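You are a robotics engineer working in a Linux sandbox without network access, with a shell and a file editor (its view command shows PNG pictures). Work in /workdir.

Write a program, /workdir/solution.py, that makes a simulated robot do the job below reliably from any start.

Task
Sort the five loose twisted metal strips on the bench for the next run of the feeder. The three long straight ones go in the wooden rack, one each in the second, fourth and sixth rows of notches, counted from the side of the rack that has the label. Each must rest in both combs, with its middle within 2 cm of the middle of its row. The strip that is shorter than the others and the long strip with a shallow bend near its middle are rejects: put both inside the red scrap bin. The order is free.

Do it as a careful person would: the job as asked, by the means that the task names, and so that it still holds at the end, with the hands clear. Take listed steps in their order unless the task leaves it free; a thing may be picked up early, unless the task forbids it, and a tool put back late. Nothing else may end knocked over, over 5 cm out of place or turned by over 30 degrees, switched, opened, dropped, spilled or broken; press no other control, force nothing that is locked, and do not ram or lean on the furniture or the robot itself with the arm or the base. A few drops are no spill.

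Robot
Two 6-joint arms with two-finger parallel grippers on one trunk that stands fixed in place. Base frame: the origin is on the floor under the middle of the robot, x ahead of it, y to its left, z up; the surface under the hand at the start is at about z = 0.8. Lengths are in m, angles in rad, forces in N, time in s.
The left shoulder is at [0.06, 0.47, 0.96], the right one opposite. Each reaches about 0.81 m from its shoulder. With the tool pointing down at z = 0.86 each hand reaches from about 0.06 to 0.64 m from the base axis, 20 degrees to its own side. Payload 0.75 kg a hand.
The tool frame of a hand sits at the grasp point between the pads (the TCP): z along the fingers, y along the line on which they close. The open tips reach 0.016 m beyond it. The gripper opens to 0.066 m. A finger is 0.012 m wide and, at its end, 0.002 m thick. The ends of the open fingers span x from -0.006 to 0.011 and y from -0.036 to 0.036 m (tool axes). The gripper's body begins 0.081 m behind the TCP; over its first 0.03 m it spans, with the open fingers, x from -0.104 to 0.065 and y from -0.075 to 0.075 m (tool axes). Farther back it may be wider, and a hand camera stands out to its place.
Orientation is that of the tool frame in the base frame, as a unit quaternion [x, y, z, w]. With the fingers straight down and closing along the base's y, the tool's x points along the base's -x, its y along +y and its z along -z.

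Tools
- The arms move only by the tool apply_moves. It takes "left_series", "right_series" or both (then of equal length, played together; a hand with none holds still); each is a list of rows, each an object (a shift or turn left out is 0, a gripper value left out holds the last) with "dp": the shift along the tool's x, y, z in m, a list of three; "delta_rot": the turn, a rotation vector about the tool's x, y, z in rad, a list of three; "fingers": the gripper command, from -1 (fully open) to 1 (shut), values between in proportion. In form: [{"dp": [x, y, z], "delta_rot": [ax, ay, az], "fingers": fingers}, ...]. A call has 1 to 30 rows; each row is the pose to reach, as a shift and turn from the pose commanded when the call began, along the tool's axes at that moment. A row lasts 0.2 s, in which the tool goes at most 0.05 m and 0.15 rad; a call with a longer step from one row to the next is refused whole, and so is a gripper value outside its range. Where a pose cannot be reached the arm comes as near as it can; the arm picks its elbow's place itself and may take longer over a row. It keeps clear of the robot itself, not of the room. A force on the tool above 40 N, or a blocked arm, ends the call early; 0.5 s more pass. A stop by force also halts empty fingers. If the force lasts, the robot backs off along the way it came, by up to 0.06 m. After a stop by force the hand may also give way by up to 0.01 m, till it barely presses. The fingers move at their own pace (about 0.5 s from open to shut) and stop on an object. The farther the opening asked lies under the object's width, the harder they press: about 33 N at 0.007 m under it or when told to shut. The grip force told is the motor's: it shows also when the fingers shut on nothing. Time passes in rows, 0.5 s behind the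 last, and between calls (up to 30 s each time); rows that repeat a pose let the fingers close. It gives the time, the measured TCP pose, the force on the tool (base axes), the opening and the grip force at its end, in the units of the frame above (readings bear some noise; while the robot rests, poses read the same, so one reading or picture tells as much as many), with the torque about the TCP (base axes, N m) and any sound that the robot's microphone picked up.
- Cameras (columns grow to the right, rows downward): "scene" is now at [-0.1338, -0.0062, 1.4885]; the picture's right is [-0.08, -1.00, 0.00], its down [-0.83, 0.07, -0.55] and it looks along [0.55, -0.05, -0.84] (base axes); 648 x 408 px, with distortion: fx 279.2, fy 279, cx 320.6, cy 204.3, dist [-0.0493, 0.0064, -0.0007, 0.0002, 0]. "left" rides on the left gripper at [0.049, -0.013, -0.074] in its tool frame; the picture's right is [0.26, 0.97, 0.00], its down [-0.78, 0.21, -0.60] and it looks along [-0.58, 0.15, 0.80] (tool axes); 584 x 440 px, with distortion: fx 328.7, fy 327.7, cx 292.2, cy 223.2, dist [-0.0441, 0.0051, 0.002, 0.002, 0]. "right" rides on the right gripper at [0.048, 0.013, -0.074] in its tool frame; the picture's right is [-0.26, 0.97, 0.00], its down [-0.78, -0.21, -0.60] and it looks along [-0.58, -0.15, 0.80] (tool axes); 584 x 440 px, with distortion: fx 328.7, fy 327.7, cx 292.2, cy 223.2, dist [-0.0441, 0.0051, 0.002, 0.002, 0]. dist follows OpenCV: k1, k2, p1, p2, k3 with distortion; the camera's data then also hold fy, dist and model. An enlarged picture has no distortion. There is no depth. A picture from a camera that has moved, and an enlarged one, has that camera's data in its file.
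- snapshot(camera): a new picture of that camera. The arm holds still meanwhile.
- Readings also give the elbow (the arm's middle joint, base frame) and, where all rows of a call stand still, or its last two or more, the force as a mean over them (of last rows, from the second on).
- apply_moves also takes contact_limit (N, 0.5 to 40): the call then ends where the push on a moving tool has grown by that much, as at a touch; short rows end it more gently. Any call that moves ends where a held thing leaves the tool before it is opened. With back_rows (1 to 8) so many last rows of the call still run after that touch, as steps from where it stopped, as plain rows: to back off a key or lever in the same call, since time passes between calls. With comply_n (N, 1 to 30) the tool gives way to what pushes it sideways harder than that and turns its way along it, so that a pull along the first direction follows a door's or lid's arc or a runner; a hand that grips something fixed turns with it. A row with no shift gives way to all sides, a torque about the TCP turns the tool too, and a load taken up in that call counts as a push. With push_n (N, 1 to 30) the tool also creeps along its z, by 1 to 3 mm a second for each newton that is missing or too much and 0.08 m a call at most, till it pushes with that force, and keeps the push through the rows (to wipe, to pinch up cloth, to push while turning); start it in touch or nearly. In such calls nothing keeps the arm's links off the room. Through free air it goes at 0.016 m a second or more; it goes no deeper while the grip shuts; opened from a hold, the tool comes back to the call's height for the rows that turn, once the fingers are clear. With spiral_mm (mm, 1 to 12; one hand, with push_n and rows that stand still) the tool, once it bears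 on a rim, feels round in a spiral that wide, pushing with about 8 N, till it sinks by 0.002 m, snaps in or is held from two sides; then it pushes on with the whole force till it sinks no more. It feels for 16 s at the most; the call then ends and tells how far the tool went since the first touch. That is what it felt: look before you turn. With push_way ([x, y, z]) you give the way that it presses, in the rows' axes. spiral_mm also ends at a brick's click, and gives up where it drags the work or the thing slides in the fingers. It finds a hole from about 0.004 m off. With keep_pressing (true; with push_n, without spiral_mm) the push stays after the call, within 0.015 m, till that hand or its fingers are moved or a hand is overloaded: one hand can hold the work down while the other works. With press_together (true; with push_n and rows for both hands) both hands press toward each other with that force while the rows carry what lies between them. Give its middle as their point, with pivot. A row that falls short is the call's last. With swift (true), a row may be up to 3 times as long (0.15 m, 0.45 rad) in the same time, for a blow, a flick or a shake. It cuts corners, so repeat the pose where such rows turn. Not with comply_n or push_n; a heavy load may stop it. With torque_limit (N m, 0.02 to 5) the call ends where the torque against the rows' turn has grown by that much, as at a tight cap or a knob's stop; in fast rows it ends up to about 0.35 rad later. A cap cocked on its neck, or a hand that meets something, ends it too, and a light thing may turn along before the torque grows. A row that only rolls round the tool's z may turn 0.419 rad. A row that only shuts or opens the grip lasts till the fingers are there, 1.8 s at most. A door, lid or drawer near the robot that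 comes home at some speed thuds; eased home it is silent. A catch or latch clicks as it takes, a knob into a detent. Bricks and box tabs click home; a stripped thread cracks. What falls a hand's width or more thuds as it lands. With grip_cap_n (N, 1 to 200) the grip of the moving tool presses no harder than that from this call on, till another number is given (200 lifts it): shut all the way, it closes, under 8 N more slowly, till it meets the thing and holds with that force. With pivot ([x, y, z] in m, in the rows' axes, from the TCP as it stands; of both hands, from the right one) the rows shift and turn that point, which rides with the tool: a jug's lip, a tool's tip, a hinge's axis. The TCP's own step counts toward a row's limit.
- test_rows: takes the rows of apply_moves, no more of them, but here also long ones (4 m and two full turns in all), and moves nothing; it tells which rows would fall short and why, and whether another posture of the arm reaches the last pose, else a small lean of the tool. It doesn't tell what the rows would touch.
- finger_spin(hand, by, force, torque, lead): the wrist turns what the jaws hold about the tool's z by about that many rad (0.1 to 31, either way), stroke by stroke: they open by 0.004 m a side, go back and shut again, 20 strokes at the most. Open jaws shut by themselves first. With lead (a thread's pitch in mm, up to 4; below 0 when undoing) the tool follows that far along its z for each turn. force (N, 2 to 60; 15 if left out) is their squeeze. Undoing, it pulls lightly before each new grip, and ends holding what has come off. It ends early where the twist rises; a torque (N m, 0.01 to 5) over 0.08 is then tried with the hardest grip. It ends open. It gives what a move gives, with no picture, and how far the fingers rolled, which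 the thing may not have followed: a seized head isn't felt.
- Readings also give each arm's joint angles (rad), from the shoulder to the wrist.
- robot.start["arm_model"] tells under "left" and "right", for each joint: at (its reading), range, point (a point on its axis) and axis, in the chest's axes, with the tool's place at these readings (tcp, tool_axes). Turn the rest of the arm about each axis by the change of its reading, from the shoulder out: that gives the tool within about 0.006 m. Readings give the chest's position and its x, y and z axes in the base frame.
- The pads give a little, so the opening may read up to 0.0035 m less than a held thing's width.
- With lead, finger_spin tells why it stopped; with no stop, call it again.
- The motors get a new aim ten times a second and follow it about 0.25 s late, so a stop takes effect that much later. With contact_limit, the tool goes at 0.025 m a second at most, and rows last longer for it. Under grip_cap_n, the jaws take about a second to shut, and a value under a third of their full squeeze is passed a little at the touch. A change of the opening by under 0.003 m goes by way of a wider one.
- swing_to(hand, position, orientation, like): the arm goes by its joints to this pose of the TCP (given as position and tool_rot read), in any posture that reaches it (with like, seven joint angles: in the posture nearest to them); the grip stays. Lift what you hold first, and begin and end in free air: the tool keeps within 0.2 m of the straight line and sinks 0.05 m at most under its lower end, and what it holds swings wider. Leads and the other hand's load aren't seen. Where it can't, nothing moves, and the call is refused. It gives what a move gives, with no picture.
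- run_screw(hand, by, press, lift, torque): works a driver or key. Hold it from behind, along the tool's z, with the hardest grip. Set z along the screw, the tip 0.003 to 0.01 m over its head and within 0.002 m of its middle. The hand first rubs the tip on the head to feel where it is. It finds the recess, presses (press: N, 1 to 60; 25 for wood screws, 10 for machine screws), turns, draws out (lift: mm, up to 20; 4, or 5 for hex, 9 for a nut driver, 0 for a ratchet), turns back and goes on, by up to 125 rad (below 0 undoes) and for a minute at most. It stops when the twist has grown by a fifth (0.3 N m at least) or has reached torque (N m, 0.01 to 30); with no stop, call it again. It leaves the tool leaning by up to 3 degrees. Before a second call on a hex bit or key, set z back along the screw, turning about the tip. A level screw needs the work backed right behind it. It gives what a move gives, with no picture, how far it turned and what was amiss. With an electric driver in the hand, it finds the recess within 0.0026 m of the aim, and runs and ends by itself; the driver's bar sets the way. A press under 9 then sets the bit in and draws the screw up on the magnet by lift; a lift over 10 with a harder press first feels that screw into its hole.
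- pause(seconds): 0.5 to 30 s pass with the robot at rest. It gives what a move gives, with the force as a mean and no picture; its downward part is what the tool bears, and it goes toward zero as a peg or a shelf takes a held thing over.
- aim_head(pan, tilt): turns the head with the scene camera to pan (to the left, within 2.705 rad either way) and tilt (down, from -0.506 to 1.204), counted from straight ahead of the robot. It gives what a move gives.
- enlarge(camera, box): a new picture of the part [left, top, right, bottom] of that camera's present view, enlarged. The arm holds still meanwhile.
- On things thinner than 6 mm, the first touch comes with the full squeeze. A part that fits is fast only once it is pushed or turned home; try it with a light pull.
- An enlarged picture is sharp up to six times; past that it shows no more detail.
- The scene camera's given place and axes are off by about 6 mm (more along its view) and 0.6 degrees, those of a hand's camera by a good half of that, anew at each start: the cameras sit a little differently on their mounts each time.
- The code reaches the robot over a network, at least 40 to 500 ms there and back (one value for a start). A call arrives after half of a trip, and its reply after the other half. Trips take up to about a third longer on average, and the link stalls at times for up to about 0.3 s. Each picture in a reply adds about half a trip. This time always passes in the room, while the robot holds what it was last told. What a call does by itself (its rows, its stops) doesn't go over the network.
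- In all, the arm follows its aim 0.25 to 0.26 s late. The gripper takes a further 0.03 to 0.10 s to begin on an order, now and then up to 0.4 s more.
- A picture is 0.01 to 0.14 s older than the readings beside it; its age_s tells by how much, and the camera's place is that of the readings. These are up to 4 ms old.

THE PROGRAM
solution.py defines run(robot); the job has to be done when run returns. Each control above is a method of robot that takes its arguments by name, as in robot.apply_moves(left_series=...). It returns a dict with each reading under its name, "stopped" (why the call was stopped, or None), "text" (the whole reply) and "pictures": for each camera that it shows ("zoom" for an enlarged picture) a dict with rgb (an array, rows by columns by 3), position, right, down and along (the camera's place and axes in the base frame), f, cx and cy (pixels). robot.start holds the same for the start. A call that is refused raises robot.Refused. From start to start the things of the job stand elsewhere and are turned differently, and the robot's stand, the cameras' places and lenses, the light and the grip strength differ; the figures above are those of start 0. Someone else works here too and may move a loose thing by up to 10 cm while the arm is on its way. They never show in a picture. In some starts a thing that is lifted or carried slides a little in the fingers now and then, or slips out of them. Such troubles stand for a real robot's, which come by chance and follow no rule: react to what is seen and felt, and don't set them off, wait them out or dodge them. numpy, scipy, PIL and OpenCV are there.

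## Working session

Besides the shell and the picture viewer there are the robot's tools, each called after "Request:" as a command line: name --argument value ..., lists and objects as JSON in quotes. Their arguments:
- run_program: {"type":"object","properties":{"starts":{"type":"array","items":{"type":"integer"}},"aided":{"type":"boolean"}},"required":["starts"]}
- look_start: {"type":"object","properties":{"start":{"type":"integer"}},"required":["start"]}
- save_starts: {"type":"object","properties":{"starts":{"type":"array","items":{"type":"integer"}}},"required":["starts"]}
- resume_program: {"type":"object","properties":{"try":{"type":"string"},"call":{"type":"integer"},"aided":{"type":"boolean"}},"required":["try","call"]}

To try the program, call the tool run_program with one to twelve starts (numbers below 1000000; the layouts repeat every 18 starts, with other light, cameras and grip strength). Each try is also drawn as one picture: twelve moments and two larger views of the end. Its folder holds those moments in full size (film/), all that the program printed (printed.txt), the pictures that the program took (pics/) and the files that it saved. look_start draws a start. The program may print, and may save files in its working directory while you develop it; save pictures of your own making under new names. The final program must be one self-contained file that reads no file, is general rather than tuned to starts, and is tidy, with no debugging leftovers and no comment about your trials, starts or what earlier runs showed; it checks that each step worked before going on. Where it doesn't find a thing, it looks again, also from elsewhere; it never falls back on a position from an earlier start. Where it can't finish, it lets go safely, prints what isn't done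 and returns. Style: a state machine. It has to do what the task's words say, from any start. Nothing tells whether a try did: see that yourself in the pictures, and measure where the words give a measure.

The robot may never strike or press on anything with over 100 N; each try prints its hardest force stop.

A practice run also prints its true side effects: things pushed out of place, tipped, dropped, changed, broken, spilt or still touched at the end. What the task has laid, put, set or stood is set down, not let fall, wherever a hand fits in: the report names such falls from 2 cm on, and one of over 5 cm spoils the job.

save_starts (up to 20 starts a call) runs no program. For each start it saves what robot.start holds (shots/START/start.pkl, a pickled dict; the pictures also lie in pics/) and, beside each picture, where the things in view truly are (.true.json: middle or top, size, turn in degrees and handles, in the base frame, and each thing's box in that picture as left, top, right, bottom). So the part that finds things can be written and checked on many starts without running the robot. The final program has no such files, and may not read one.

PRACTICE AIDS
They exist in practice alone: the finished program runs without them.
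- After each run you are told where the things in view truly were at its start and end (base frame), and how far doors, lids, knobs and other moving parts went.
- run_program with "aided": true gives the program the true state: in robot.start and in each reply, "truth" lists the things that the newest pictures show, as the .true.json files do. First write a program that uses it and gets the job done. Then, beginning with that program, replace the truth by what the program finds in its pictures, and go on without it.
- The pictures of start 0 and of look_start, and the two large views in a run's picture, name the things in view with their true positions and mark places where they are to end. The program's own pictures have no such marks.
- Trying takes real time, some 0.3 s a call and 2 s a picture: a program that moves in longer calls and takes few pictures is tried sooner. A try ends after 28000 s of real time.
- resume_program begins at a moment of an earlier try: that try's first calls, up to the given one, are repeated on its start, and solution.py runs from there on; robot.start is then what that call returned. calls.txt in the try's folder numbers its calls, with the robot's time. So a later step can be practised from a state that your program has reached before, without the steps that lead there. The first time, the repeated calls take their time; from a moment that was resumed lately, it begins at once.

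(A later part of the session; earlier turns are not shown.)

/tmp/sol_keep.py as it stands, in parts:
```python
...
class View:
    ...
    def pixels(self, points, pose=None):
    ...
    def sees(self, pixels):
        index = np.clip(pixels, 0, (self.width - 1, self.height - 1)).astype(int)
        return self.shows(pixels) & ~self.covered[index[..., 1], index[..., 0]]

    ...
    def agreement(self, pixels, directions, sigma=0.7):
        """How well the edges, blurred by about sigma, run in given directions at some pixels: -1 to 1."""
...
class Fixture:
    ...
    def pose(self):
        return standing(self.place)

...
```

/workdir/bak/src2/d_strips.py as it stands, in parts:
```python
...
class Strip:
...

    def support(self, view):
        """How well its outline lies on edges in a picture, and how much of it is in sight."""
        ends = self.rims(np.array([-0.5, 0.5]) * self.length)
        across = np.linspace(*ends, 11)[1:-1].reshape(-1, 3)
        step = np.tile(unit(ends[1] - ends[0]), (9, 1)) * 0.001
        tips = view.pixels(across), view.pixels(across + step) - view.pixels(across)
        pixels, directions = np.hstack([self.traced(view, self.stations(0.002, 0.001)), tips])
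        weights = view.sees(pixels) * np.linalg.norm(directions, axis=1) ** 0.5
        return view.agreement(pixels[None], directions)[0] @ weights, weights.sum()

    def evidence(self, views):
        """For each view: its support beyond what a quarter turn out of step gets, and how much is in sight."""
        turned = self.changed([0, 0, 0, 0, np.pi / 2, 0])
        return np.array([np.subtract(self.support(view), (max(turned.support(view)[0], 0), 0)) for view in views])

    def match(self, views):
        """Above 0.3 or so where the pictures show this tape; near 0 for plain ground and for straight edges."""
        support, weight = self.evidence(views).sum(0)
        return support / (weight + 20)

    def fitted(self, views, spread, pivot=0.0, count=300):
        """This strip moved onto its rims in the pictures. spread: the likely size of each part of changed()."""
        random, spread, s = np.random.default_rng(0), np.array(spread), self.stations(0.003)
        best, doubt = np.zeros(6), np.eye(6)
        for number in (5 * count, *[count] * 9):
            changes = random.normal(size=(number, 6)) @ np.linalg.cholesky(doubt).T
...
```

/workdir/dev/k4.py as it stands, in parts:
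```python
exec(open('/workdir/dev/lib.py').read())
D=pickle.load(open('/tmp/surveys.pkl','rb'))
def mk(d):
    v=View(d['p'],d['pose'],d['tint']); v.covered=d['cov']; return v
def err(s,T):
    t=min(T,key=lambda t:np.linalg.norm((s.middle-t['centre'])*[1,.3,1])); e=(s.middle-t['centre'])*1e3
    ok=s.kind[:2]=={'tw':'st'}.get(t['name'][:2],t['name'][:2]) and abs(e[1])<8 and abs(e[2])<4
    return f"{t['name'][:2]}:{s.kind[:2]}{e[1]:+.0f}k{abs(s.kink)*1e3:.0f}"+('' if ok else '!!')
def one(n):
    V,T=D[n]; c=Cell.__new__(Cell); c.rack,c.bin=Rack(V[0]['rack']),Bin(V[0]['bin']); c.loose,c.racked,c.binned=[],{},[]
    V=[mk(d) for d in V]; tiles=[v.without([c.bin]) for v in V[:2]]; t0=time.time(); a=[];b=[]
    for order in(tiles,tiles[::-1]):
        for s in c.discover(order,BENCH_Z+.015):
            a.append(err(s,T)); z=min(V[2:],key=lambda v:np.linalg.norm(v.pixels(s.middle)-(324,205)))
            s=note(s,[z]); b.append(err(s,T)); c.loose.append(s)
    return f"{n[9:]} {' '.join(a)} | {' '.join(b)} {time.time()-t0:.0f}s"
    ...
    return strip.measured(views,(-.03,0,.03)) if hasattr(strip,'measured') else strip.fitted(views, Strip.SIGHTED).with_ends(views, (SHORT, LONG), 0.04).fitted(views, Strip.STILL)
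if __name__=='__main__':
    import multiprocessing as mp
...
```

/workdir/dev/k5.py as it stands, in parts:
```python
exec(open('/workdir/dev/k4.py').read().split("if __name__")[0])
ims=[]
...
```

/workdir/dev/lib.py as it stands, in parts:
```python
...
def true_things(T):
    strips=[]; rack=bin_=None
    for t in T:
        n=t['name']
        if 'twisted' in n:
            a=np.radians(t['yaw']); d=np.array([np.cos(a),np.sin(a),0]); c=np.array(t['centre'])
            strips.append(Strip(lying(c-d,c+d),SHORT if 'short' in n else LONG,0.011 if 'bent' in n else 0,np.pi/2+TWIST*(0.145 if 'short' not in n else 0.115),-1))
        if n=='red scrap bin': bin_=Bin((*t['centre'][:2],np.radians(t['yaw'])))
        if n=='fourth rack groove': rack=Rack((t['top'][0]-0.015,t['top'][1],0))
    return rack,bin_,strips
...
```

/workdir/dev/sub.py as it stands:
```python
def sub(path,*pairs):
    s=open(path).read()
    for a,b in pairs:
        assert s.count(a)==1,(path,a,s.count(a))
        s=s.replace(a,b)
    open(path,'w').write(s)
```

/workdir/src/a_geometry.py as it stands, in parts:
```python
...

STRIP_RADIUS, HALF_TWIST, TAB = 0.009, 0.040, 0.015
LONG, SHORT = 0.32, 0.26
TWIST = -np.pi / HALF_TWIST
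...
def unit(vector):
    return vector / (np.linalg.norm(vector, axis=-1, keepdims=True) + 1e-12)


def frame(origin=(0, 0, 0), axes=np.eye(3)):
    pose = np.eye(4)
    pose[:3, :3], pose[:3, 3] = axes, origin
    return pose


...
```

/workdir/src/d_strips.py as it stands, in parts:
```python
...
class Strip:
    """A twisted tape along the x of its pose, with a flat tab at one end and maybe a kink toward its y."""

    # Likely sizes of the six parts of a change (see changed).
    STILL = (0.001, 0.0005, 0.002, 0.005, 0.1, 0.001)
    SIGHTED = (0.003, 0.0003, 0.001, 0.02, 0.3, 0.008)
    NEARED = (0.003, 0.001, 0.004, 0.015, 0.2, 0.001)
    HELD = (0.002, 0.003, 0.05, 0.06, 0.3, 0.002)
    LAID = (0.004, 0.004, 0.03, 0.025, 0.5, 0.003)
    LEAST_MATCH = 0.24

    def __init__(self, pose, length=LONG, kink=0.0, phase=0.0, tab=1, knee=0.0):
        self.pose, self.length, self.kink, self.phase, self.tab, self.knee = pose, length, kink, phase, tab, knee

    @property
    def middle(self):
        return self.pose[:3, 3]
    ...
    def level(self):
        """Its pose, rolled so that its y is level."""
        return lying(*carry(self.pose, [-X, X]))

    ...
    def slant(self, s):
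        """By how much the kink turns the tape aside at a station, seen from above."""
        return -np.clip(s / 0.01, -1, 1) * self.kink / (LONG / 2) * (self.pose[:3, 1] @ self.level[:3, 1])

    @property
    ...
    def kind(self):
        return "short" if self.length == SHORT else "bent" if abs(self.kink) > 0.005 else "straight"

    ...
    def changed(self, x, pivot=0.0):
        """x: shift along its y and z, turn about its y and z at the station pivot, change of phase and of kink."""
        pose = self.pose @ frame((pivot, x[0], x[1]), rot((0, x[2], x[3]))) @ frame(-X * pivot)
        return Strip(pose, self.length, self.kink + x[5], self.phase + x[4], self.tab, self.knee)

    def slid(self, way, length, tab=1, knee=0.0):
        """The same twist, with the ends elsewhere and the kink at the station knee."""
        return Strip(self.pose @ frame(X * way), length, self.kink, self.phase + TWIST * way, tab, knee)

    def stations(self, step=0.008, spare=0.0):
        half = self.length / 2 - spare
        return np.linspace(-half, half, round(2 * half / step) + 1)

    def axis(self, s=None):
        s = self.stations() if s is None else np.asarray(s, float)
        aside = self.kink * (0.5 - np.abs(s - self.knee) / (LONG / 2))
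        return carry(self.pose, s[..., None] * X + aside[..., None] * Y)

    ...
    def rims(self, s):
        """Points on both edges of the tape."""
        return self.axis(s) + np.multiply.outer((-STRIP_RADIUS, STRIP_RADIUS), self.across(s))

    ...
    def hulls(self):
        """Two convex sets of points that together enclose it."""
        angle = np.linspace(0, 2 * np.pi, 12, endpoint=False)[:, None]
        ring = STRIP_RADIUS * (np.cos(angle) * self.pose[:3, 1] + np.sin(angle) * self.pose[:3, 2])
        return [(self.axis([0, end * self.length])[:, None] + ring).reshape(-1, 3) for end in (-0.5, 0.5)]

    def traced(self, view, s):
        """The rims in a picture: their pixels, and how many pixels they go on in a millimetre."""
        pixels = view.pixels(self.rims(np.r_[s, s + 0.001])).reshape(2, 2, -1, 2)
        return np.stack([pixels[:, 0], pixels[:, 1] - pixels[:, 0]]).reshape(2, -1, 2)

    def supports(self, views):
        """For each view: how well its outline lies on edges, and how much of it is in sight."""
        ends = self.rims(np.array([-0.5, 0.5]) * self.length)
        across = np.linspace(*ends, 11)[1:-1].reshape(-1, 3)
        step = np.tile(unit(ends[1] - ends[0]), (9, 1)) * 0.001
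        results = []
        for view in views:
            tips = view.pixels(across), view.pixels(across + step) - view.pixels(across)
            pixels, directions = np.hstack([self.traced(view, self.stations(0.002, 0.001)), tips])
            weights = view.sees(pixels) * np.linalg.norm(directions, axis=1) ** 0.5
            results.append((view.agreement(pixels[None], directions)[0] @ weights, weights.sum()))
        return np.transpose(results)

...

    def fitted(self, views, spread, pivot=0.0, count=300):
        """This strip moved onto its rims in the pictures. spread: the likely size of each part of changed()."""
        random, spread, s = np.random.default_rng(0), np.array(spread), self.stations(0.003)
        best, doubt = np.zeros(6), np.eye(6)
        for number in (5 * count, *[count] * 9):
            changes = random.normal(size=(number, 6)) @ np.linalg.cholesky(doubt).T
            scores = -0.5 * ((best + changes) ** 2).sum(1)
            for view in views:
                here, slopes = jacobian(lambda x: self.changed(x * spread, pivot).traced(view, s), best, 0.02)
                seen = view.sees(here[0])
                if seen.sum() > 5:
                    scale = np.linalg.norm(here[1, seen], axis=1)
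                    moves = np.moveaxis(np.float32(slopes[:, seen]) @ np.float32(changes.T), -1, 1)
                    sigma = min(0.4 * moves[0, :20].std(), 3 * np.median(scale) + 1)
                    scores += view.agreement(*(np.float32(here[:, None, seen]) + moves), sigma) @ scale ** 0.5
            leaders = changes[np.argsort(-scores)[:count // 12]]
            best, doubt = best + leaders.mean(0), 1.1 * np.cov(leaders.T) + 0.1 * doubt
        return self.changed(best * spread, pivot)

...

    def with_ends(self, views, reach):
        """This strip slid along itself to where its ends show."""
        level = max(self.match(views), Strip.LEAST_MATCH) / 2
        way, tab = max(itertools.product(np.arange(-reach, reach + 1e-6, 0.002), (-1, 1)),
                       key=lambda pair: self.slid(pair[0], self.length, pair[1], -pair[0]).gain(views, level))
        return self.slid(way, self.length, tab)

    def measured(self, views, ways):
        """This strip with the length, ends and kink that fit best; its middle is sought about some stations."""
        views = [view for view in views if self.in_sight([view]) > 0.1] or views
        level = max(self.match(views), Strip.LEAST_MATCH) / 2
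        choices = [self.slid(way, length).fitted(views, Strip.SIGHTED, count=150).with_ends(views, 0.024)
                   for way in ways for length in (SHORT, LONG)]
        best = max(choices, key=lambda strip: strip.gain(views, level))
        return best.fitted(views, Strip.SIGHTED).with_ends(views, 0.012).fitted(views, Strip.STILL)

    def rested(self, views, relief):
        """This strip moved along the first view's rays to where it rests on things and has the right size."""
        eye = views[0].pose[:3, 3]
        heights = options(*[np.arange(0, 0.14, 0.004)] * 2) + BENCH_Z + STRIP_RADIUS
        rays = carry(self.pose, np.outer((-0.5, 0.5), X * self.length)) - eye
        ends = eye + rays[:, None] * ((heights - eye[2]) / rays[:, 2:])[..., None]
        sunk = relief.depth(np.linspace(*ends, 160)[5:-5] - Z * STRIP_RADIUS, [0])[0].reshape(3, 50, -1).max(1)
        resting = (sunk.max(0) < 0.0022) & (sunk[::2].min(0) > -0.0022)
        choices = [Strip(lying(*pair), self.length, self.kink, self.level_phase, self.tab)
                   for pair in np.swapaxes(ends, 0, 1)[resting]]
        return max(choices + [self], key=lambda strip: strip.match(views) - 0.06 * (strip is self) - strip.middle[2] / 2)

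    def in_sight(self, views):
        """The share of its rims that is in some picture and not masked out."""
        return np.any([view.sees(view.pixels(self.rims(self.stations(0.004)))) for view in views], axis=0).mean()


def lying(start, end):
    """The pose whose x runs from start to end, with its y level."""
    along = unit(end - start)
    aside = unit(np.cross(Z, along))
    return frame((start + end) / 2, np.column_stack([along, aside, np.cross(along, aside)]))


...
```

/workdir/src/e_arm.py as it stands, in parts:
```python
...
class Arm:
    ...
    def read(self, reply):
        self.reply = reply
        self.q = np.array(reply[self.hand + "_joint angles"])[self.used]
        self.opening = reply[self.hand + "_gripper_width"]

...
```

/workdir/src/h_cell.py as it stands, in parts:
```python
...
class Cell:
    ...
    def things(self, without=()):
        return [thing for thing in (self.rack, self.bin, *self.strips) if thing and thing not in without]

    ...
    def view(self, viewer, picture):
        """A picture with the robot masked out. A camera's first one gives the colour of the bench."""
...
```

```bash
cd /workdir && python - <<'E'
import sys,re; sys.path.insert(0,'dev')
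from sub import sub
s=open('src/d_strips.py').read()
a=s.index('    def supports(self'); b=s.index('    def fitted(self')
s=s[:a]+'''    def support(self, view):
        """How well its outline lies on edges, beyond what straight edges give it by chance; and how much is in sight."""
        def scored(pixels, directions):
            weights = view.sees(pixels) * np.linalg.norm(directions, axis=1) ** 0.5
            return view.agreement(pixels[None], directions)[0] * weights, weights

        ends = self.rims(np.array([-0.5, 0.5]) * self.length)
        across = np.linspace(*ends, 11)[1:-1].reshape(-1, 3)
        step = np.tile(unit(ends[1] - ends[0]), (9, 1)) * 0.001
        tips = view.pixels(across), view.pixels(across + step) - view.pixels(across)
        scores, weights = scored(*np.hstack([self.traced(view, self.stations(0.002, 0.001)), tips]))
        out_of_step = Strip(self.pose, np.inf, self.kink, self.phase + np.pi / 2, knee=self.knee)
        chances = scored(*out_of_step.traced(view, self.stations(0.002, -HALF_TWIST / 2)))[0].reshape(2, -1).sum(0)
        return scores.sum() - np.convolve(chances, np.ones(20) / 20, "valid").clip(0).sum(), weights.sum()

    def match(self, views):
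        """About 0.4 on tape, near 0 on other things."""
        support, weight = np.sum([self.support(view) for view in views], axis=0)
        return support / (weight + 20)

    def gain(self, views, level):
        """A score that grows with the length of tape that it covers, and falls where its match is under a level."""
        return np.sum([self.support(view) for view in views], axis=0) @ (1, -level)

'''+s[b:]
s=s.replace("level = max(self.match(views), Strip.LEAST_MATCH) / 2","level = 0.55 * max(self.match(views), Strip.LEAST_MATCH)")
open('src/d_strips.py','w').write(s)
sub('dev/k4.py',('''+('' if ok else '!!')''','''+(f'm{s.match(v)*100:.0f}' if v else '')+('' if ok else '!!')'''),('def err(s,T)','def err(s,T,v=None)'),('a.append(err(s,T))','a.append(err(s,T,order))'),('b.append(err(s,T))','b.append(err(s,T,[z]))'))
E
export OMP_NUM_THREADS=1; python dev/k4.py
```

```text
20 tw:st-1k0m42 tw:st+1k0m41 tw:st-0k0m35 sh:sh+0k0m38 be:be+2k11m39 | tw:st-1k0m47 tw:st-1k0m47 tw:st-0k0m46 sh:sh+0k0m47 be:be+2k9m43 40s
22 tw:st+1k0m43 tw:st+0k0m40 tw:st-1k1m38 be:be+3k10m39 sh:sh+3k1m42 | tw:st-1k0m48 tw:st+0k0m46 tw:st-1k0m46 be:be-0k10m41 sh:sh+1k0m48 30s
3 tw:st+0k1m44 tw:st-0k0m40 tw:st+1k1m40 be:sh-28k11m43!! sh:sh+2k1m42 | tw:st+0k0m50 tw:st-0k0m48 tw:st+1k0m48 be:sh-27k11m49!! sh:sh+2k0m47 28s
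41 tw:st+2k0m45 tw:st+2k0m43 tw:st+4k0m40 sh:sh+1k1m40 be:be+5k11m39 | tw:st+0k0m50 tw:st+2k0m49 tw:st+2k0m48 sh:sh+2k0m48 be:sh-25k11m47!! 28s
60 tw:st+1k0m43 tw:st+2k1m39 tw:st+1k1m39 be:sh-26k11m41!! sh:sh+2k0m41 | tw:st+1k0m48 tw:st+2k0m47 tw:st+1k0m46 be:sh-24k11m48!! sh:sh+2k0m45 29s
79 tw:st-0k0m45 tw:st+0k1m42 tw:st+0k1m41 sh:sh+0k1m41 be:be-2k10m40 | tw:st-0k0m49 tw:st-2k0m47 tw:st+0k0m47 sh:sh-1k0m49 be:be-2k10m45 30s
101 tw:st-1k1m46 tw:st+0k0m40 tw:st+0k1m40 be:sh-30k5m37!! sh:sh+1k1m43 | tw:st-1k0m50 tw:st-2k0m45 tw:st+0k0m46 be:be+1k10m44 sh:sh-1k0m47 31s
1010 tw:st+2k1m41 tw:st+1k1m41 tw:st+2k0m38 sh:sh+0k0m37 be:be+3k10m39 | tw:st-0k0m46 tw:st+1k0m48 tw:st+2k0m45 sh:sh+0k0m46 be:be+3k9m44 33s
1111 tw:st+0k0m44 tw:st+3k1m40 tw:st+2k1m39 be:sh-26k11m42!! sh:sh+3k0m36 | tw:st+0k0m50 tw:st+3k0m46 tw:st+2k0m46 be:sh-26k11m49!! sh:sh+3k0m45 30s
1212 tw:st+2k0m41 tw:st+3k0m45 tw:st+3k0m39 be:sh-27k9m39!! sh:sh+4k0m40 | tw:st+2k0m47 tw:st+1k0m49 tw:st+3k0m48 be:sh-23k11m48!! sh:sh+4k0m47 42s
202 be:be+1k9m38 tw:st+1k1m38 tw:st-1k0m43 tw:st+1k0m40 sh:sh+3k1m41 | be:be-0k10m41 tw:st+1k0m45 tw:st-1k0m48 tw:st+1k0m46 sh:sh-1k0m48 32s
303 tw:st+3k0m42 tw:st+2k1m41 tw:st+2k0m40 be:sh-25k10m41!! sh:sh+3k0m40 | tw:st+3k0m49 tw:st+2k0m49 tw:st+2k0m50 be:sh-25k11m47!! sh:sh+3k0m47 30s
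404 tw:st-2k0m42 tw:st-2k0m42 tw:st-2k0m39 be:be-1k12m39 sh:sh-0k1m43 | tw:st-2k0m48 tw:st-2k0m48 tw:st-2k0m46 be:sh-29k11m49!! sh:sh-2k0m50 39s
505 tw:st+3k0m45 tw:st+3k0m40 tw:st+3k0m42 be:sh-80k5m33!! sh:sh+4k1m42 | tw:st+3k0m51 tw:st+3k0m47 tw:st+3k0m50 be:be-82k9m34!! sh:sh+2k0m47 34s
606 tw:st-8k0m39 tw:st-6k0m44 tw:st-8k0m39 be:sh-90k5m29!! sh:sh-7k0m37 | tw:st-8k0m46 tw:st-6k0m49 tw:st-8k0m46 be:sh-34k11m48!! sh:sh-7k0m46 41s
707 tw:st+1k0m44 tw:st+3k1m40 tw:st+3k0m40 sh:sh+1k1m40 be:be+3k12m40 | tw:st+1k0m50 tw:st+3k0m48 tw:st+3k0m47 sh:sh+2k0m48 be:be+3k10m44 32s
808 tw:st-3k1m41 tw:st-4k1m39 tw:st-4k0m41 sh:sh-3k0m42 be:be-4k11m40 | tw:st-3k0m50 tw:st-4k0m49 tw:st-4k0m49 sh:sh-3k0m47 be:be-4k10m45 26s
909 tw:st-3k0m40 tw:st-2k1m40 tw:st-2k1m40 be:be-2k10m39 sh:sh-1k0m41 | tw:st-3k0m45 tw:st-2k0m46 tw:st-2k0m46 be:be-2k10m42 sh:sh+12k1m50!! 28s
1 tw:st-3k1m44 tw:st-3k0m40 tw:st-4k0m36 be:sh-30k11m42!! sh:sh-3k0m42 | tw:st-3k0m47 tw:st-3k0m45 tw:st-4k0m43 be:sh-30k11m47!! sh:sh-3k0m48 31s
16 tw:st+1k1m37 tw:st+2k1m37 sh:sh+1k0m41 tw:st+1k1m38 be:sh-26k11m42!! | tw:st+1k0m44 tw:st+2k0m45 sh:sh+1k0m45 tw:st+1k0m45 be:be+4k9m42 31s
3 tw:st+0k1m44 tw:st-0k1m40 tw:st+1k1m40 be:sh-28k11m43!! sh:sh+1k0m42 | tw:st+0k0m50 tw:st-0k0m48 tw:st+1k0m49 be:sh-27k11m48!! sh:sh+1k0m47 32s
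9 tw:st+0k0m42 tw:st-1k0m41 tw:st-1k1m41 be:be-1k9m40 sh:sh+12k1m43!! | tw:st-2k0m47 tw:st-1k0m47 tw:st-1k0m47 be:be-2k10m43 sh:sh-2k1m49 32s
```

```bash
cd /workdir && cat > dev/k5.py <<'E'
exec(open('/workdir/dev/k4.py').read().split("if __name__")[0])
def one(n):
    V,T=D[n]; V=[mk(d) for d in V]; t=[t for t in T if t['name'][:2]=='be'][0]
    s=true_things([t])[2][0]
    v=min(V[2:],key=lambda v:np.linalg.norm(v.pixels(s.middle)-(324,205)))
    f=max((s.changed([0,0,0,0,p,k-s.kink]).fitted([v],Strip.SIGHTED) for p in np.arange(4)*np.pi/4 for k in (-.011,.011)),key=lambda s:s.match([v])).with_ends([v],.012)
    R=[Strip(f.pose,LONG,f.kink,f.phase,f.tab,k*f.tab).fitted([v],Strip.SIGHTED) for k in np.arange(-.05,.051,.01)]
    m=[r.match([v]) for r in R]; b=R[np.argmax(m)]
    return f"{n[9:]} yaw{t['yaw']:.0f} tab{f.tab} {np.int32(np.array(m)*100)} knee {b.knee*b.tab:.2f} kink {b.kink*b.tab*1e3:.1f}"
import multiprocessing as mp
for x in mp.Pool(2).imap(one,list(D)): print(x)
E
OMP_NUM_THREADS=1 python dev/k5.py
```

```text
20 yaw-90 tab-1 [44 46 47 46 44 42 41 40 38 36 35] knee -0.03 kink 11.1
22 yaw77 tab-1 [45 47 48 47 45 42 41 39 37 34 32] knee -0.03 kink 10.8
3 yaw-98 tab-1 [46 48 49 47 45 43 42 41 39 38 36] knee -0.03 kink 11.1
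41 yaw-94 tab-1 [45 47 48 46 43 41 40 39 37 35 34] knee -0.03 kink 11.1
60 yaw-90 tab-1 [46 48 49 48 45 43 41 40 38 36 34] knee -0.03 kink 11.0
79 yaw86 tab-1 [46 48 49 48 47 44 43 41 39 37 35] knee -0.03 kink 10.9
101 yaw98 tab-1 [46 48 50 49 47 44 42 41 39 36 35] knee -0.03 kink 10.7
1010 yaw-90 tab-1 [45 46 48 47 45 44 43 41 39 37 36] knee -0.03 kink 10.9
1111 yaw-84 tab-1 [46 48 49 48 45 43 41 39 37 35 34] knee -0.03 kink 10.9
1212 yaw-90 tab-1 [46 48 49 48 45 43 42 40 38 36 34] knee -0.03 kink 11.0
202 yaw77 tab-1 [43 45 47 46 44 41 39 38 35 34 33] knee -0.03 kink 11.1
303 yaw-93 tab-1 [44 46 47 45 42 41 39 37 36 34 33] knee -0.03 kink 11.0
404 yaw-83 tab-1 [47 49 49 48 45 43 40 38 36 34 33] knee -0.03 kink 10.9
505 yaw-90 tab-1 [46 48 49 48 45 44 43 41 39 37 36] knee -0.03 kink 11.1
606 yaw-90 tab-1 [44 47 47 46 43 41 39 38 36 34 33] knee -0.03 kink 10.9
707 yaw-94 tab-1 [47 48 48 48 46 43 42 42 40 38 36] knee -0.03 kink 11.1
808 yaw-93 tab-1 [48 50 50 49 47 45 43 42 40 38 36] knee -0.03 kink 10.8
909 yaw82 tab-1 [44 45 46 45 44 41 39 38 36 34 33] knee -0.03 kink 10.6
1 yaw-90 tab-1 [43 45 46 45 43 41 39 37 35 34 34] knee -0.03 kink 10.6
16 yaw-93 tab-1 [43 44 45 44 42 41 40 39 37 36 35] knee -0.03 kink 11.2
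3 yaw-98 tab-1 [46 48 48 47 45 43 42 41 39 38 36] knee -0.03 kink 11.1
9 yaw82 tab-1 [44 46 47 46 45 42 41 39 37 34 33] knee -0.03 kink 10.9
```

```bash
cd /workdir && python - <<'E'
import sys,re; sys.path.insert(0,'dev')
from sub import sub
sub('src/a_geometry.py',("STRIP_RADIUS, HALF_TWIST, TAB = 0.009, 0.040, 0.015\n","STRIP_RADIUS, HALF_TWIST, TAB, KNEE = 0.009, 0.040, 0.015, 0.030\n"))
sub('src/d_strips.py',
('''    """A twisted tape along the x of its pose, with a flat tab at one end and maybe a kink toward its y."""
''','''    """A twisted tape along the x of its pose, with a flat tab at one end.

    From the knee to the other end it turns toward its y by the angle kink.
    """
'''),
("STILL = (0.001, 0.0005, 0.002, 0.005, 0.1, 0.001)","STILL = (0.001, 0.0005, 0.002, 0.005, 0.1, 0.01)"),
("SIGHTED = (0.003, 0.0003, 0.001, 0.02, 0.3, 0.008)","SIGHTED = (0.003, 0.0003, 0.001, 0.03, 0.3, 0.1)"),
("NEARED = (0.003, 0.001, 0.004, 0.015, 0.2, 0.001)","NEARED = (0.003, 0.001, 0.004, 0.015, 0.2, 0.01)"),
("HELD = (0.002, 0.003, 0.05, 0.06, 0.3, 0.002)","HELD = (0.002, 0.003, 0.05, 0.06, 0.3, 0.02)"),
("LAID = (0.004, 0.004, 0.03, 0.025, 0.5, 0.003)","LAID = (0.004, 0.004, 0.03, 0.025, 0.5, 0.03)"),
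('''tab=1, knee=0.0):
        self.pose, self.length, self.kink, self.phase, self.tab, self.knee = pose, length, kink, phase, tab, knee
''','''tab=1, knee=KNEE):
        self.pose, self.length, self.kink, self.phase, self.tab, self.knee = pose, length, kink, phase, tab, knee
'''),
('''        return -np.clip(s / 0.01, -1, 1) * self.kink / (LONG / 2) * (self.pose[:3, 1] @ self.level[:3, 1])
''','''        return np.diff(self.axis([s - 0.01, s + 0.01]), axis=0)[0] @ self.level[:3, 1] / 0.02
'''),
("abs(self.kink) > 0.005","abs(self.kink) > 0.07"),
('''    def slid(self, way, length, tab=1, knee=0.0):
        """The same twist, with the ends elsewhere and the kink at the station knee."""
''','''    def slid(self, way, length, tab, knee=KNEE):
        """The same twist, with the ends elsewhere."""
'''),
("aside = self.kink * (0.5 - np.abs(s - self.knee) / (LONG / 2))","aside = self.kink * np.maximum(-self.tab * s - self.knee, 0)"),
("(self.axis([0, end * self.length])[:, None] + ring)","(self.axis([-self.tab * self.knee, end * self.length])[:, None] + ring)"),
("self.phase + np.pi / 2, knee=self.knee)","self.phase + np.pi / 2, self.tab, self.knee)"),
)
s=open('src/d_strips.py').read()
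a=s.index('    def with_ends(self'); b=s.index('    def rested(self')
s=s[:a]+'''    def with_ends(self, views, reach):
        """This strip slid along itself to where its ends show."""
        level = 0.55 * max(self.match(views), Strip.LEAST_MATCH)
        way = max(np.arange(-reach, reach + 1e-6, 0.002),
                  key=lambda way: self.slid(way, self.length, self.tab, KNEE + self.tab * way).gain(views, level))
        return self.slid(way, self.length, self.tab)

    def measured(self, views, ways):
        """This strip with the length, ends and kink that fit best; its middle is sought about some stations."""
        views = [view for view in views if self.in_sight([view]) > 0.1] or views
        level, choices = 0.55 * max(self.match(views), Strip.LEAST_MATCH), []
        for way, length, tab in itertools.product(ways, (SHORT, LONG), (-1, 1)):
            leg = self.axis([way, way + 0.1 * tab][::tab])
            guess = Strip(frame(self.axis(way), lying(*leg)[:3, :3]), length, 0, self.level_phase + TWIST * way, tab)
            choices.append(guess.fitted(views, Strip.SIGHTED, count=120).with_ends(views, 0.024))
        best = max(choices, key=lambda strip: strip.gain(views, level))
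        return best.fitted(views, Strip.SIGHTED).with_ends(views, 0.012).fitted(views, Strip.STILL)

'''+s[b:]
s=s.replace('''        return Strip(pose, self.length, self.kink + x[5], self.phase''','''        return Strip(pose, self.length, self.kink + x[5] * (self.length != SHORT), self.phase''')
open('src/d_strips.py','w').write(s)
sub('dev/k4.py',('abs(s.kink)*1e3','abs(s.kink)*1e2'))
sub('dev/lib.py',("0.011 if 'bent'","0.14 if 'bent'"))
E
export OMP_NUM_THREADS=1; python dev/k4.py
```

```text
20 tw:st-1k0m42 tw:st+1k0m41 tw:st-0k0m35 sh:sh+0k0m38 be:be+2k14m41 | tw:st-1k0m47 tw:st-1k0m47 tw:st-0k0m46 sh:sh+0k0m47 be:be+2k14m49 46s
22 tw:st+1k0m43 tw:st+0k0m40 tw:st-1k1m38 be:be+0k13m42 sh:sh+3k0m42 | tw:st-1k0m48 tw:st+0k0m46 tw:st-1k0m46 be:be-1k14m48 sh:sh+1k0m48 34s
3 tw:st+0k1m44 tw:st+2k0m40 tw:st+1k1m40 be:be+3k14m42 sh:sh+2k0m42 | tw:st+0k0m50 tw:st-0k0m48 tw:st+1k0m48 be:be+3k14m49 sh:sh+2k0m47 39s
41 tw:st+2k0m45 tw:st+2k0m43 tw:st+4k0m40 sh:sh+1k0m39 be:be+5k14m41 | tw:st+0k0m50 tw:st+2k0m49 tw:st+2k0m48 sh:sh+2k0m48 be:be+5k14m48 39s
60 tw:st+1k0m43 tw:st+2k1m39 tw:st+1k1m39 be:be+2k14m41 sh:sh+2k0m41 | tw:st+1k0m48 tw:st+2k0m47 tw:st+1k0m46 be:be+2k14m49 sh:sh+2k0m45 39s
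79 tw:st-0k0m45 tw:st+0k1m41 tw:st+0k1m41 sh:sh+0k0m41 be:be-2k14m42 | tw:st-0k0m49 tw:st-2k0m47 tw:st+0k0m47 sh:sh-1k0m50 be:be-2k14m50 41s
101 tw:st-1k1m46 tw:st+0k1m40 tw:st+0k1m40 be:sh-26k0m36!! sh:sh+1k0m43 | tw:st-1k0m50 tw:st-2k0m45 tw:st+0k0m46 be:be-0k14m50 sh:sh-1k0m47 46s
1010 tw:st+2k1m41 tw:st+1k1m41 tw:st+2k0m38 sh:sh+0k0m37 be:be+5k14m40 | tw:st-0k0m46 tw:st+1k0m48 tw:st+2k0m45 sh:sh+0k0m46 be:be+3k14m49 50s
1111 tw:st+0k0m44 tw:st+3k1m40 tw:st+2k1m39 be:be+3k14m41 sh:sh+3k0m36 | tw:st+0k0m50 tw:st+1k0m46 tw:st+2k0m46 be:be+1k14m49 sh:sh+3k0m45 46s
1212 tw:st+3k0m41 tw:st+3k0m45 tw:st+3k0m39 be:be-46k11m30!! sh:sh+4k0m40 | tw:st+3k0m47 tw:st+1k0m49 tw:st+3k0m48 be:be+2k14m50 sh:sh+4k0m47 49s
202 be:be+1k13m40 tw:st+1k1m38 tw:st-1k0m43 tw:st+1k0m40 sh:sh+3k0m40 | be:be-1k13m47 tw:st+1k0m45 tw:st-1k0m48 tw:st+1k0m46 sh:sh-1k0m48 51s
303 tw:st+3k0m42 tw:st+2k0m41 tw:st+2k0m40 be:be+5k14m40 sh:sh+3k0m40 | tw:st+3k0m49 tw:st+2k0m49 tw:st+2k0m50 be:be+5k14m47 sh:sh+3k0m47 50s
404 tw:st-2k0m42 tw:st-2k0m42 tw:st-20k1m39!! be:be+0k14m42 sh:sh-0k0m43 | tw:st-2k0m48 tw:st-2k0m48 tw:st-2k0m46 be:be-2k14m49 sh:sh-2k0m50 44s
505 tw:st+3k0m45 tw:st+3k0m40 tw:st+3k0m42 be:be+4k14m37 sh:sh+4k0m42 | tw:st+3k0m51 tw:st+3k0m47 tw:st+3k0m50 be:be+4k14m50 sh:sh+4k0m47 40s
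606 tw:st-8k0m39 tw:st-6k0m44 tw:st-8k0m39 be:be-4k14m40 sh:sh-7k0m37 | tw:st-8k0m46 tw:st-6k0m49 tw:st-8k0m46 be:be-6k14m48 sh:sh-7k0m46 58s
707 tw:st+1k0m44 tw:st+3k1m40 tw:st+3k0m40 sh:sh+1k0m39 be:be+3k14m41 | tw:st+1k0m50 tw:st+3k0m48 tw:st+3k0m47 sh:sh+2k0m48 be:be+3k14m49 54s
808 tw:st-3k1m41 tw:st-22k0m40!! tw:st-4k0m41 sh:sh-3k0m42 be:be-4k13m43 | tw:st-3k0m50 tw:st-4k0m49 tw:st-4k0m49 sh:sh-3k0m47 be:be-4k14m51 45s
909 tw:st-3k1m40 tw:st-2k1m40 tw:st-2k1m40 be:be-1k13m42 sh:sh-1k0m41 | tw:st-3k0m45 tw:st-2k0m46 tw:st-2k0m46 be:be-3k14m47 sh:sh+12k0m50!! 49s
1 tw:st-3k1m44 tw:st-3k0m40 tw:st-4k0m36 be:be-2k13m41 sh:sh-1k0m42 | tw:st-3k0m47 tw:st-3k0m45 tw:st-4k0m43 be:be-2k14m48 sh:sh-3k0m48 53s
16 tw:st+1k1m37 tw:st+2k1m37 sh:sh+1k0m41 tw:st+1k1m38 be:be+4k14m41 | tw:st+1k0m44 tw:st+2k0m45 sh:sh+1k0m45 tw:st+1k0m45 be:be+4k14m46 48s
3 tw:st+0k1m44 tw:st-0k1m40 tw:st+1k1m40 be:be+3k14m42 sh:sh+1k0m42 | tw:st+0k0m50 tw:st-0k0m48 tw:st+1k0m49 be:be+1k14m49 sh:sh+1k0m47 52s
9 tw:st+0k1m42 tw:st-1k0m41 tw:st-1k1m41 be:be-1k14m41 sh:sh+12k0m43!! | tw:st-2k0m47 tw:st-1k0m47 tw:st-1k0m47 be:be-3k14m48 sh:sh-2k0m49 47s
```

```bash
cd /workdir; grep -n "with_ends\|supports\|chances" src/*.py; for d in runs/014_*; do echo $d; grep -A3 "align.*z8[0-6][0-9]" $d/trace.txt | grep "sho(\|ben(" | grep -v survey | sed 's/^[0-9]* [0-9]*s c[0-9]* //; s/w[0-9.]* h\[.*\] y[-0-9.]* p[-0-9.]* m[0-9.]* //' | cut -c1-130; done
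```

```text
src/d_strips.py:112:        chances = scored(*out_of_step.traced(view, self.stations(0.002, -HALF_TWIST / 2)))[0].reshape(2, -1).sum(0)
src/d_strips.py:113:        return scores.sum() - np.convolve(chances, np.ones(20) / 20, "valid").clip(0).sum(), weights.sum()
src/d_strips.py:150:    def with_ends(self, views, reach):
src/d_strips.py:164:            choices.append(guess.fitted(views, Strip.SIGHTED, count=120).with_ends(views, 0.024))
src/d_strips.py:166:        return best.fitted(views, Strip.SIGHTED).with_ends(views, 0.012).fitted(views, Strip.STILL)
src/h_cell.py:159:                slide = np.linalg.norm(now.with_ends(views, [now.length], 0.1).middle - now.middle)
src/i_job.py:72:        strip = strip.fitted(views, Strip.SIGHTED).with_ends(views, (SHORT, LONG), 0.04).fitted(views, Strip.STILL)
src/i_job.py:171:        strip = strip.with_ends(views, [strip.length], 0.03)
src/i_job.py:244:            found = found.with_ends(both, [found.length] if self.goal else (SHORT, LONG), 0.04).fitted(both, Strip.STILL)
runs/014_start101
align sho(573,190,954 y91.2 p2) Tbe(569,220,954 y92) rel lean[20  2] z823 
align sho(568,172,962 y92.7 p1) Tbe(565,202,962 y91) rel lean[20  0] z823 
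lay sho(380,90,809 y98.0 p0) Tsh(236,197,809 y98) !! the left arm stopped: stopped in row 6 (left hand): the force on the t
align sho(577,169,955 y91.0 p1) Tsh(582,170,955 y90) rel lean[26  0] z823 
lay sho(232,197,807 y98.0 p0) Tbe(554,182,872 y87) !! the left arm stopped: stopped in row 8 (left hand): the force on the t
align sho(566,156,959 y91.9 p-0) Tsh(570,156,959 y90) rel lean[26 -1] z823 
lay sho(572,166,817 y91.0 p0) Tsh(572,165,813 y85) 
check_bin sho(567,164,812 y84.7 p0) sho(507,163,813 y79.7 p0) Tsh(572,165,813 y85) Tbe(502,185,872 y85) 
runs/014_start1010
align sho(567,259,964 y95.7 p-0) Tsh(568,256,963 y95) rel lean[27  3] z822 
align sho(575,220,962 y97.0 p-0) Tsh(576,216,962 y96) rel lean[27  2] z822 
align sho(568,257,961 y96.8 p-0) Tsh(570,254,960 y96) rel lean[26  2] z823 
lay sho(572,259,823 y96.0 p0) Tsh(573,255,813 y95) 
check_bin sho(570,249,813 y94.4 p0) Tsh(573,255,813 y95) 
align ben(479,219,966 y96.3 p0) Tbe(483,215,965 y93) rel lean[-19  -2] z826 
lay ben(477,219,824 y96.4 p0) Tbe(478,215,813 y93) 
check_bin ben(472,217,813 y96.1 p0) str(567,286,815 y95.1 p0) Tbe(478,215,813 y93) Tsh(572,255,813 y95) 
runs/014_start1111
align sho(571,110,961 y90.0 p-0) Tsh(573,109,960 y89) rel lean[27  0] z823 
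lay sho(571,112,822 y90.0 p0) Tsh(573,113,813 y88) 
check_bin sho(571,113,813 y88.7 p0) Tsh(573,113,813 y88) 
align ben(570,83,965 y91.7 p2) Tbe(574,79,968 y89) rel lean[ 26 -13] z833 
lay ben(577,84,831 y89.6 p0) Tbe(586,78,812 y88) 
check_bin ben(583,82,813 y89.9 p-0) sho(568,114,813 y90.2 p0) Tbe(586,78,812 y88) Tsh(569,113,813 y90) 
runs/014_start1212
align sho(579,162,958 y90.4 p0) Tsh(574,158,959 y90) rel lean[26  0] z823 
lay sho(575,166,820 y90.2 p0) Tsh(573,163,813 y87) 
check_bin sho(576,168,813 y87.2 p0) Tsh(573,163,813 y87) 
align ben(581,134,969 y90.8 p1) Tbe(579,130,972 y88) rel lean[23  0] z832 
lay ben(578,135,832 y90.8 p-0) Tbe(566,129,818 y84) 
check_bin ben(567,134,813 y86.6 p-0) sho(585,166,813 y85.8 p0) Tbe(566,129,818 y84) Tsh(579,162,813 y85) 
runs/014_start202
align sho(577,109,960 y89.5 p-0) Tsh(577,110,960 y90) rel lean[27  0] z821 
lay sho(577,111,821 y90.2 p-0) Tsh(574,112,813 y90) 
check_bin sho(575,110,813 y89.5 p0) Tsh(574,112,813 y90) 
align ben(578,82,966 y92.3 p3) Tbe(569,81,970 y90) rel lean[ 25 -12] z831 
lay ben(577,80,831 y90.1 p-0) Tsh(561,113,813 y90) 
check_bin ben(528,60,813 y90.7 p-0) sho(560,114,813 y89.7 p0) Tbe(535,78,813 y93) Tsh(561,113,813 y90) 
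runs/014_start303
align sho(575,183,957 y89.2 p-1) Tsh(568,181,960 y91) rel lean[27  1] z820 
lay sho(576,184,818 y90.3 p-0) Tsh(572,181,813 y92) 
check_bin sho(576,183,813 y91.2 p0) Tsh(572,181,813 y92) 
align ben(569,144,969 y90.2 p0) Tbe(567,144,974 y89) rel lean[15  1] z831 
lay ben(561,150,831 y89.9 p-0) Tbe(566,155,813 y90) 
check_bin str(586,156,813 y90.4 p0) ben(564,160,813 y91.8 p0) Tbe(566,155,813 y90) Tbe(566,155,813 y90) 
runs/014_start404
align sho(565,208,955 y90.2 p0) Tsh(571,211,954 y90) rel lean[27  0] z824 
lay sho(568,209,825 y90.1 p-0) Tsh(575,213,813 y89) 
check_bin sho(569,211,813 y89.4 p0) Tsh(575,213,813 y89) 
align ben(560,180,968 y90.1 p0) Tbe(570,182,968 y87) rel lean[17 -1] z831 
lay ben(559,178,831 y90.0 p-0) Tbe(566,180,813 y87) 
check_bin sho(580,212,813 y89.4 p0) ben(555,180,813 y89.6 p0) Tsh(587,213,813 y90) Tbe(566,180,813 y87) 
runs/014_start505
align sho(573,95,956 y99.9 p0) Tsh(572,93,956 y100) rel lean[26  3] z822 
align sho(567,133,956 y98.8 p0) Tsh(565,132,957 y99) rel lean[25  3] z822 
lay sho(570,135,822 y99.7 p-0) Tsh(562,132,813 y93) 
check_bin sho(562,136,813 y92.1 p0) Tsh(562,132,813 y93) 
align ben(569,134,973 y98.4 p2) Tbe(582,87,972 y96) rel lean[25  3] z833 
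align ben(574,118,970 y100.1 p2) Tbe(586,57,973 y97) rel lean[25  1] z831 
lay ben(581,104,843 y99.9 p-1) Tsh(565,135,813 y103) 
check_bin ben(550,42,815 y79.2 p-0) str(571,110,831 y103.0 p6) Tbe(552,60,824 y81) Tsh(565,135,813 y103) 
runs/014_start606
align sho(585,191,958 y91.0 p0) Tsh(582,200,958 y91) rel lean[26  0] z825 
lay sho(588,189,825 y90.8 p0) Tsh(587,197,813 y91) 
check_bin sho(590,192,813 y90.4 p0) Tsh(587,197,813 y91) 
align ben(584,181,971 y90.9 p-0) Tbe(585,169,974 y89) rel lean[25  0] z834 
align ben(595,156,970 y88.0 p-1) Tbe(593,147,975 y89) rel lean[25  2] z834 
lay ben(593,160,833 y90.6 p0) Tbe(565,151,821 y91) 
check_bin str(567,141,813 y90.9 p-0) sho(583,188,813 y90.5 p0) Tbe(565,151,821 y91) Tsh(577,196,813 y91) 
runs/014_start707
align sho(585,135,954 y90.7 p0) Tsh(582,132,954 y90) rel lean[27  0] z822 
lay sho(583,136,819 y91.1 p1) Tsh(579,134,813 y90) 
check_bin sho(582,137,813 y90.8 p0) Tsh(579,134,813 y90) 
align ben(586,105,969 y90.5 p0) Tbe(585,103,973 y88) rel lean[ 21 -13] z833 
lay ben(587,105,832 y91.1 p0) Tsh(565,134,813 y91) 
check_bin ben(546,100,813 y88.8 p0) sho(569,136,813 y90.8 p0) Tbe(537,97,813 y92) Tsh(565,134,813 y91) 
runs/014_start808
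align sho(624,105,964 y90.7 p2) Tsh(625,109,964 y91) rel lean[ 27 -14] z830 
lay sho(625,107,830 y90.3 p-0) Tsh(627,110,813 y90) 
check_bin sho(626,108,813 y90.1 p0) Tsh(627,110,813 y90) 
align ben(622,45,965 y89.5 p1) Tbe(628,70,968 y87) rel lean[ 25 -14] z833 
align ben(620,89,972 y91.3 p1) Tbe(626,93,974 y88) rel lean[ 25 -14] z833 
lay ben(622,77,832 y90.2 p0) Tbe(623,82,813 y87) 
check_bin sho(636,107,813 y90.0 p0) ben(615,80,813 y89.6 p0) Tsh(638,110,813 y90) Tbe(623,82,813 y87) 
runs/014_start909
align sho(639,109,953 y75.0 p0) Tsh(640,110,954 y75) rel lean[31 -9] z818 
align sho(648,148,950 y74.1 p0) Tsh(650,149,951 y74) rel lean[31 -8] z818 
lay sho(648,149,818 y74.1 p0) Tsh(651,151,813 y69) 
check_bin sho(646,150,813 y68.6 p0) Tsh(651,151,813 y69) 
align ben(640,121,970 y74.6 p1) Tbe(636,124,970 y71) rel lean[ 21 -22] z833 
lay ben(636,120,831 y73.9 p0) Tbe(601,142,813 y71) 
check_bin ben(593,145,813 y67.9 p0) sho(621,164,813 y66.7 p-0) Tbe(601,142,813 y71) Tsh(623,163,813 y67) 
```

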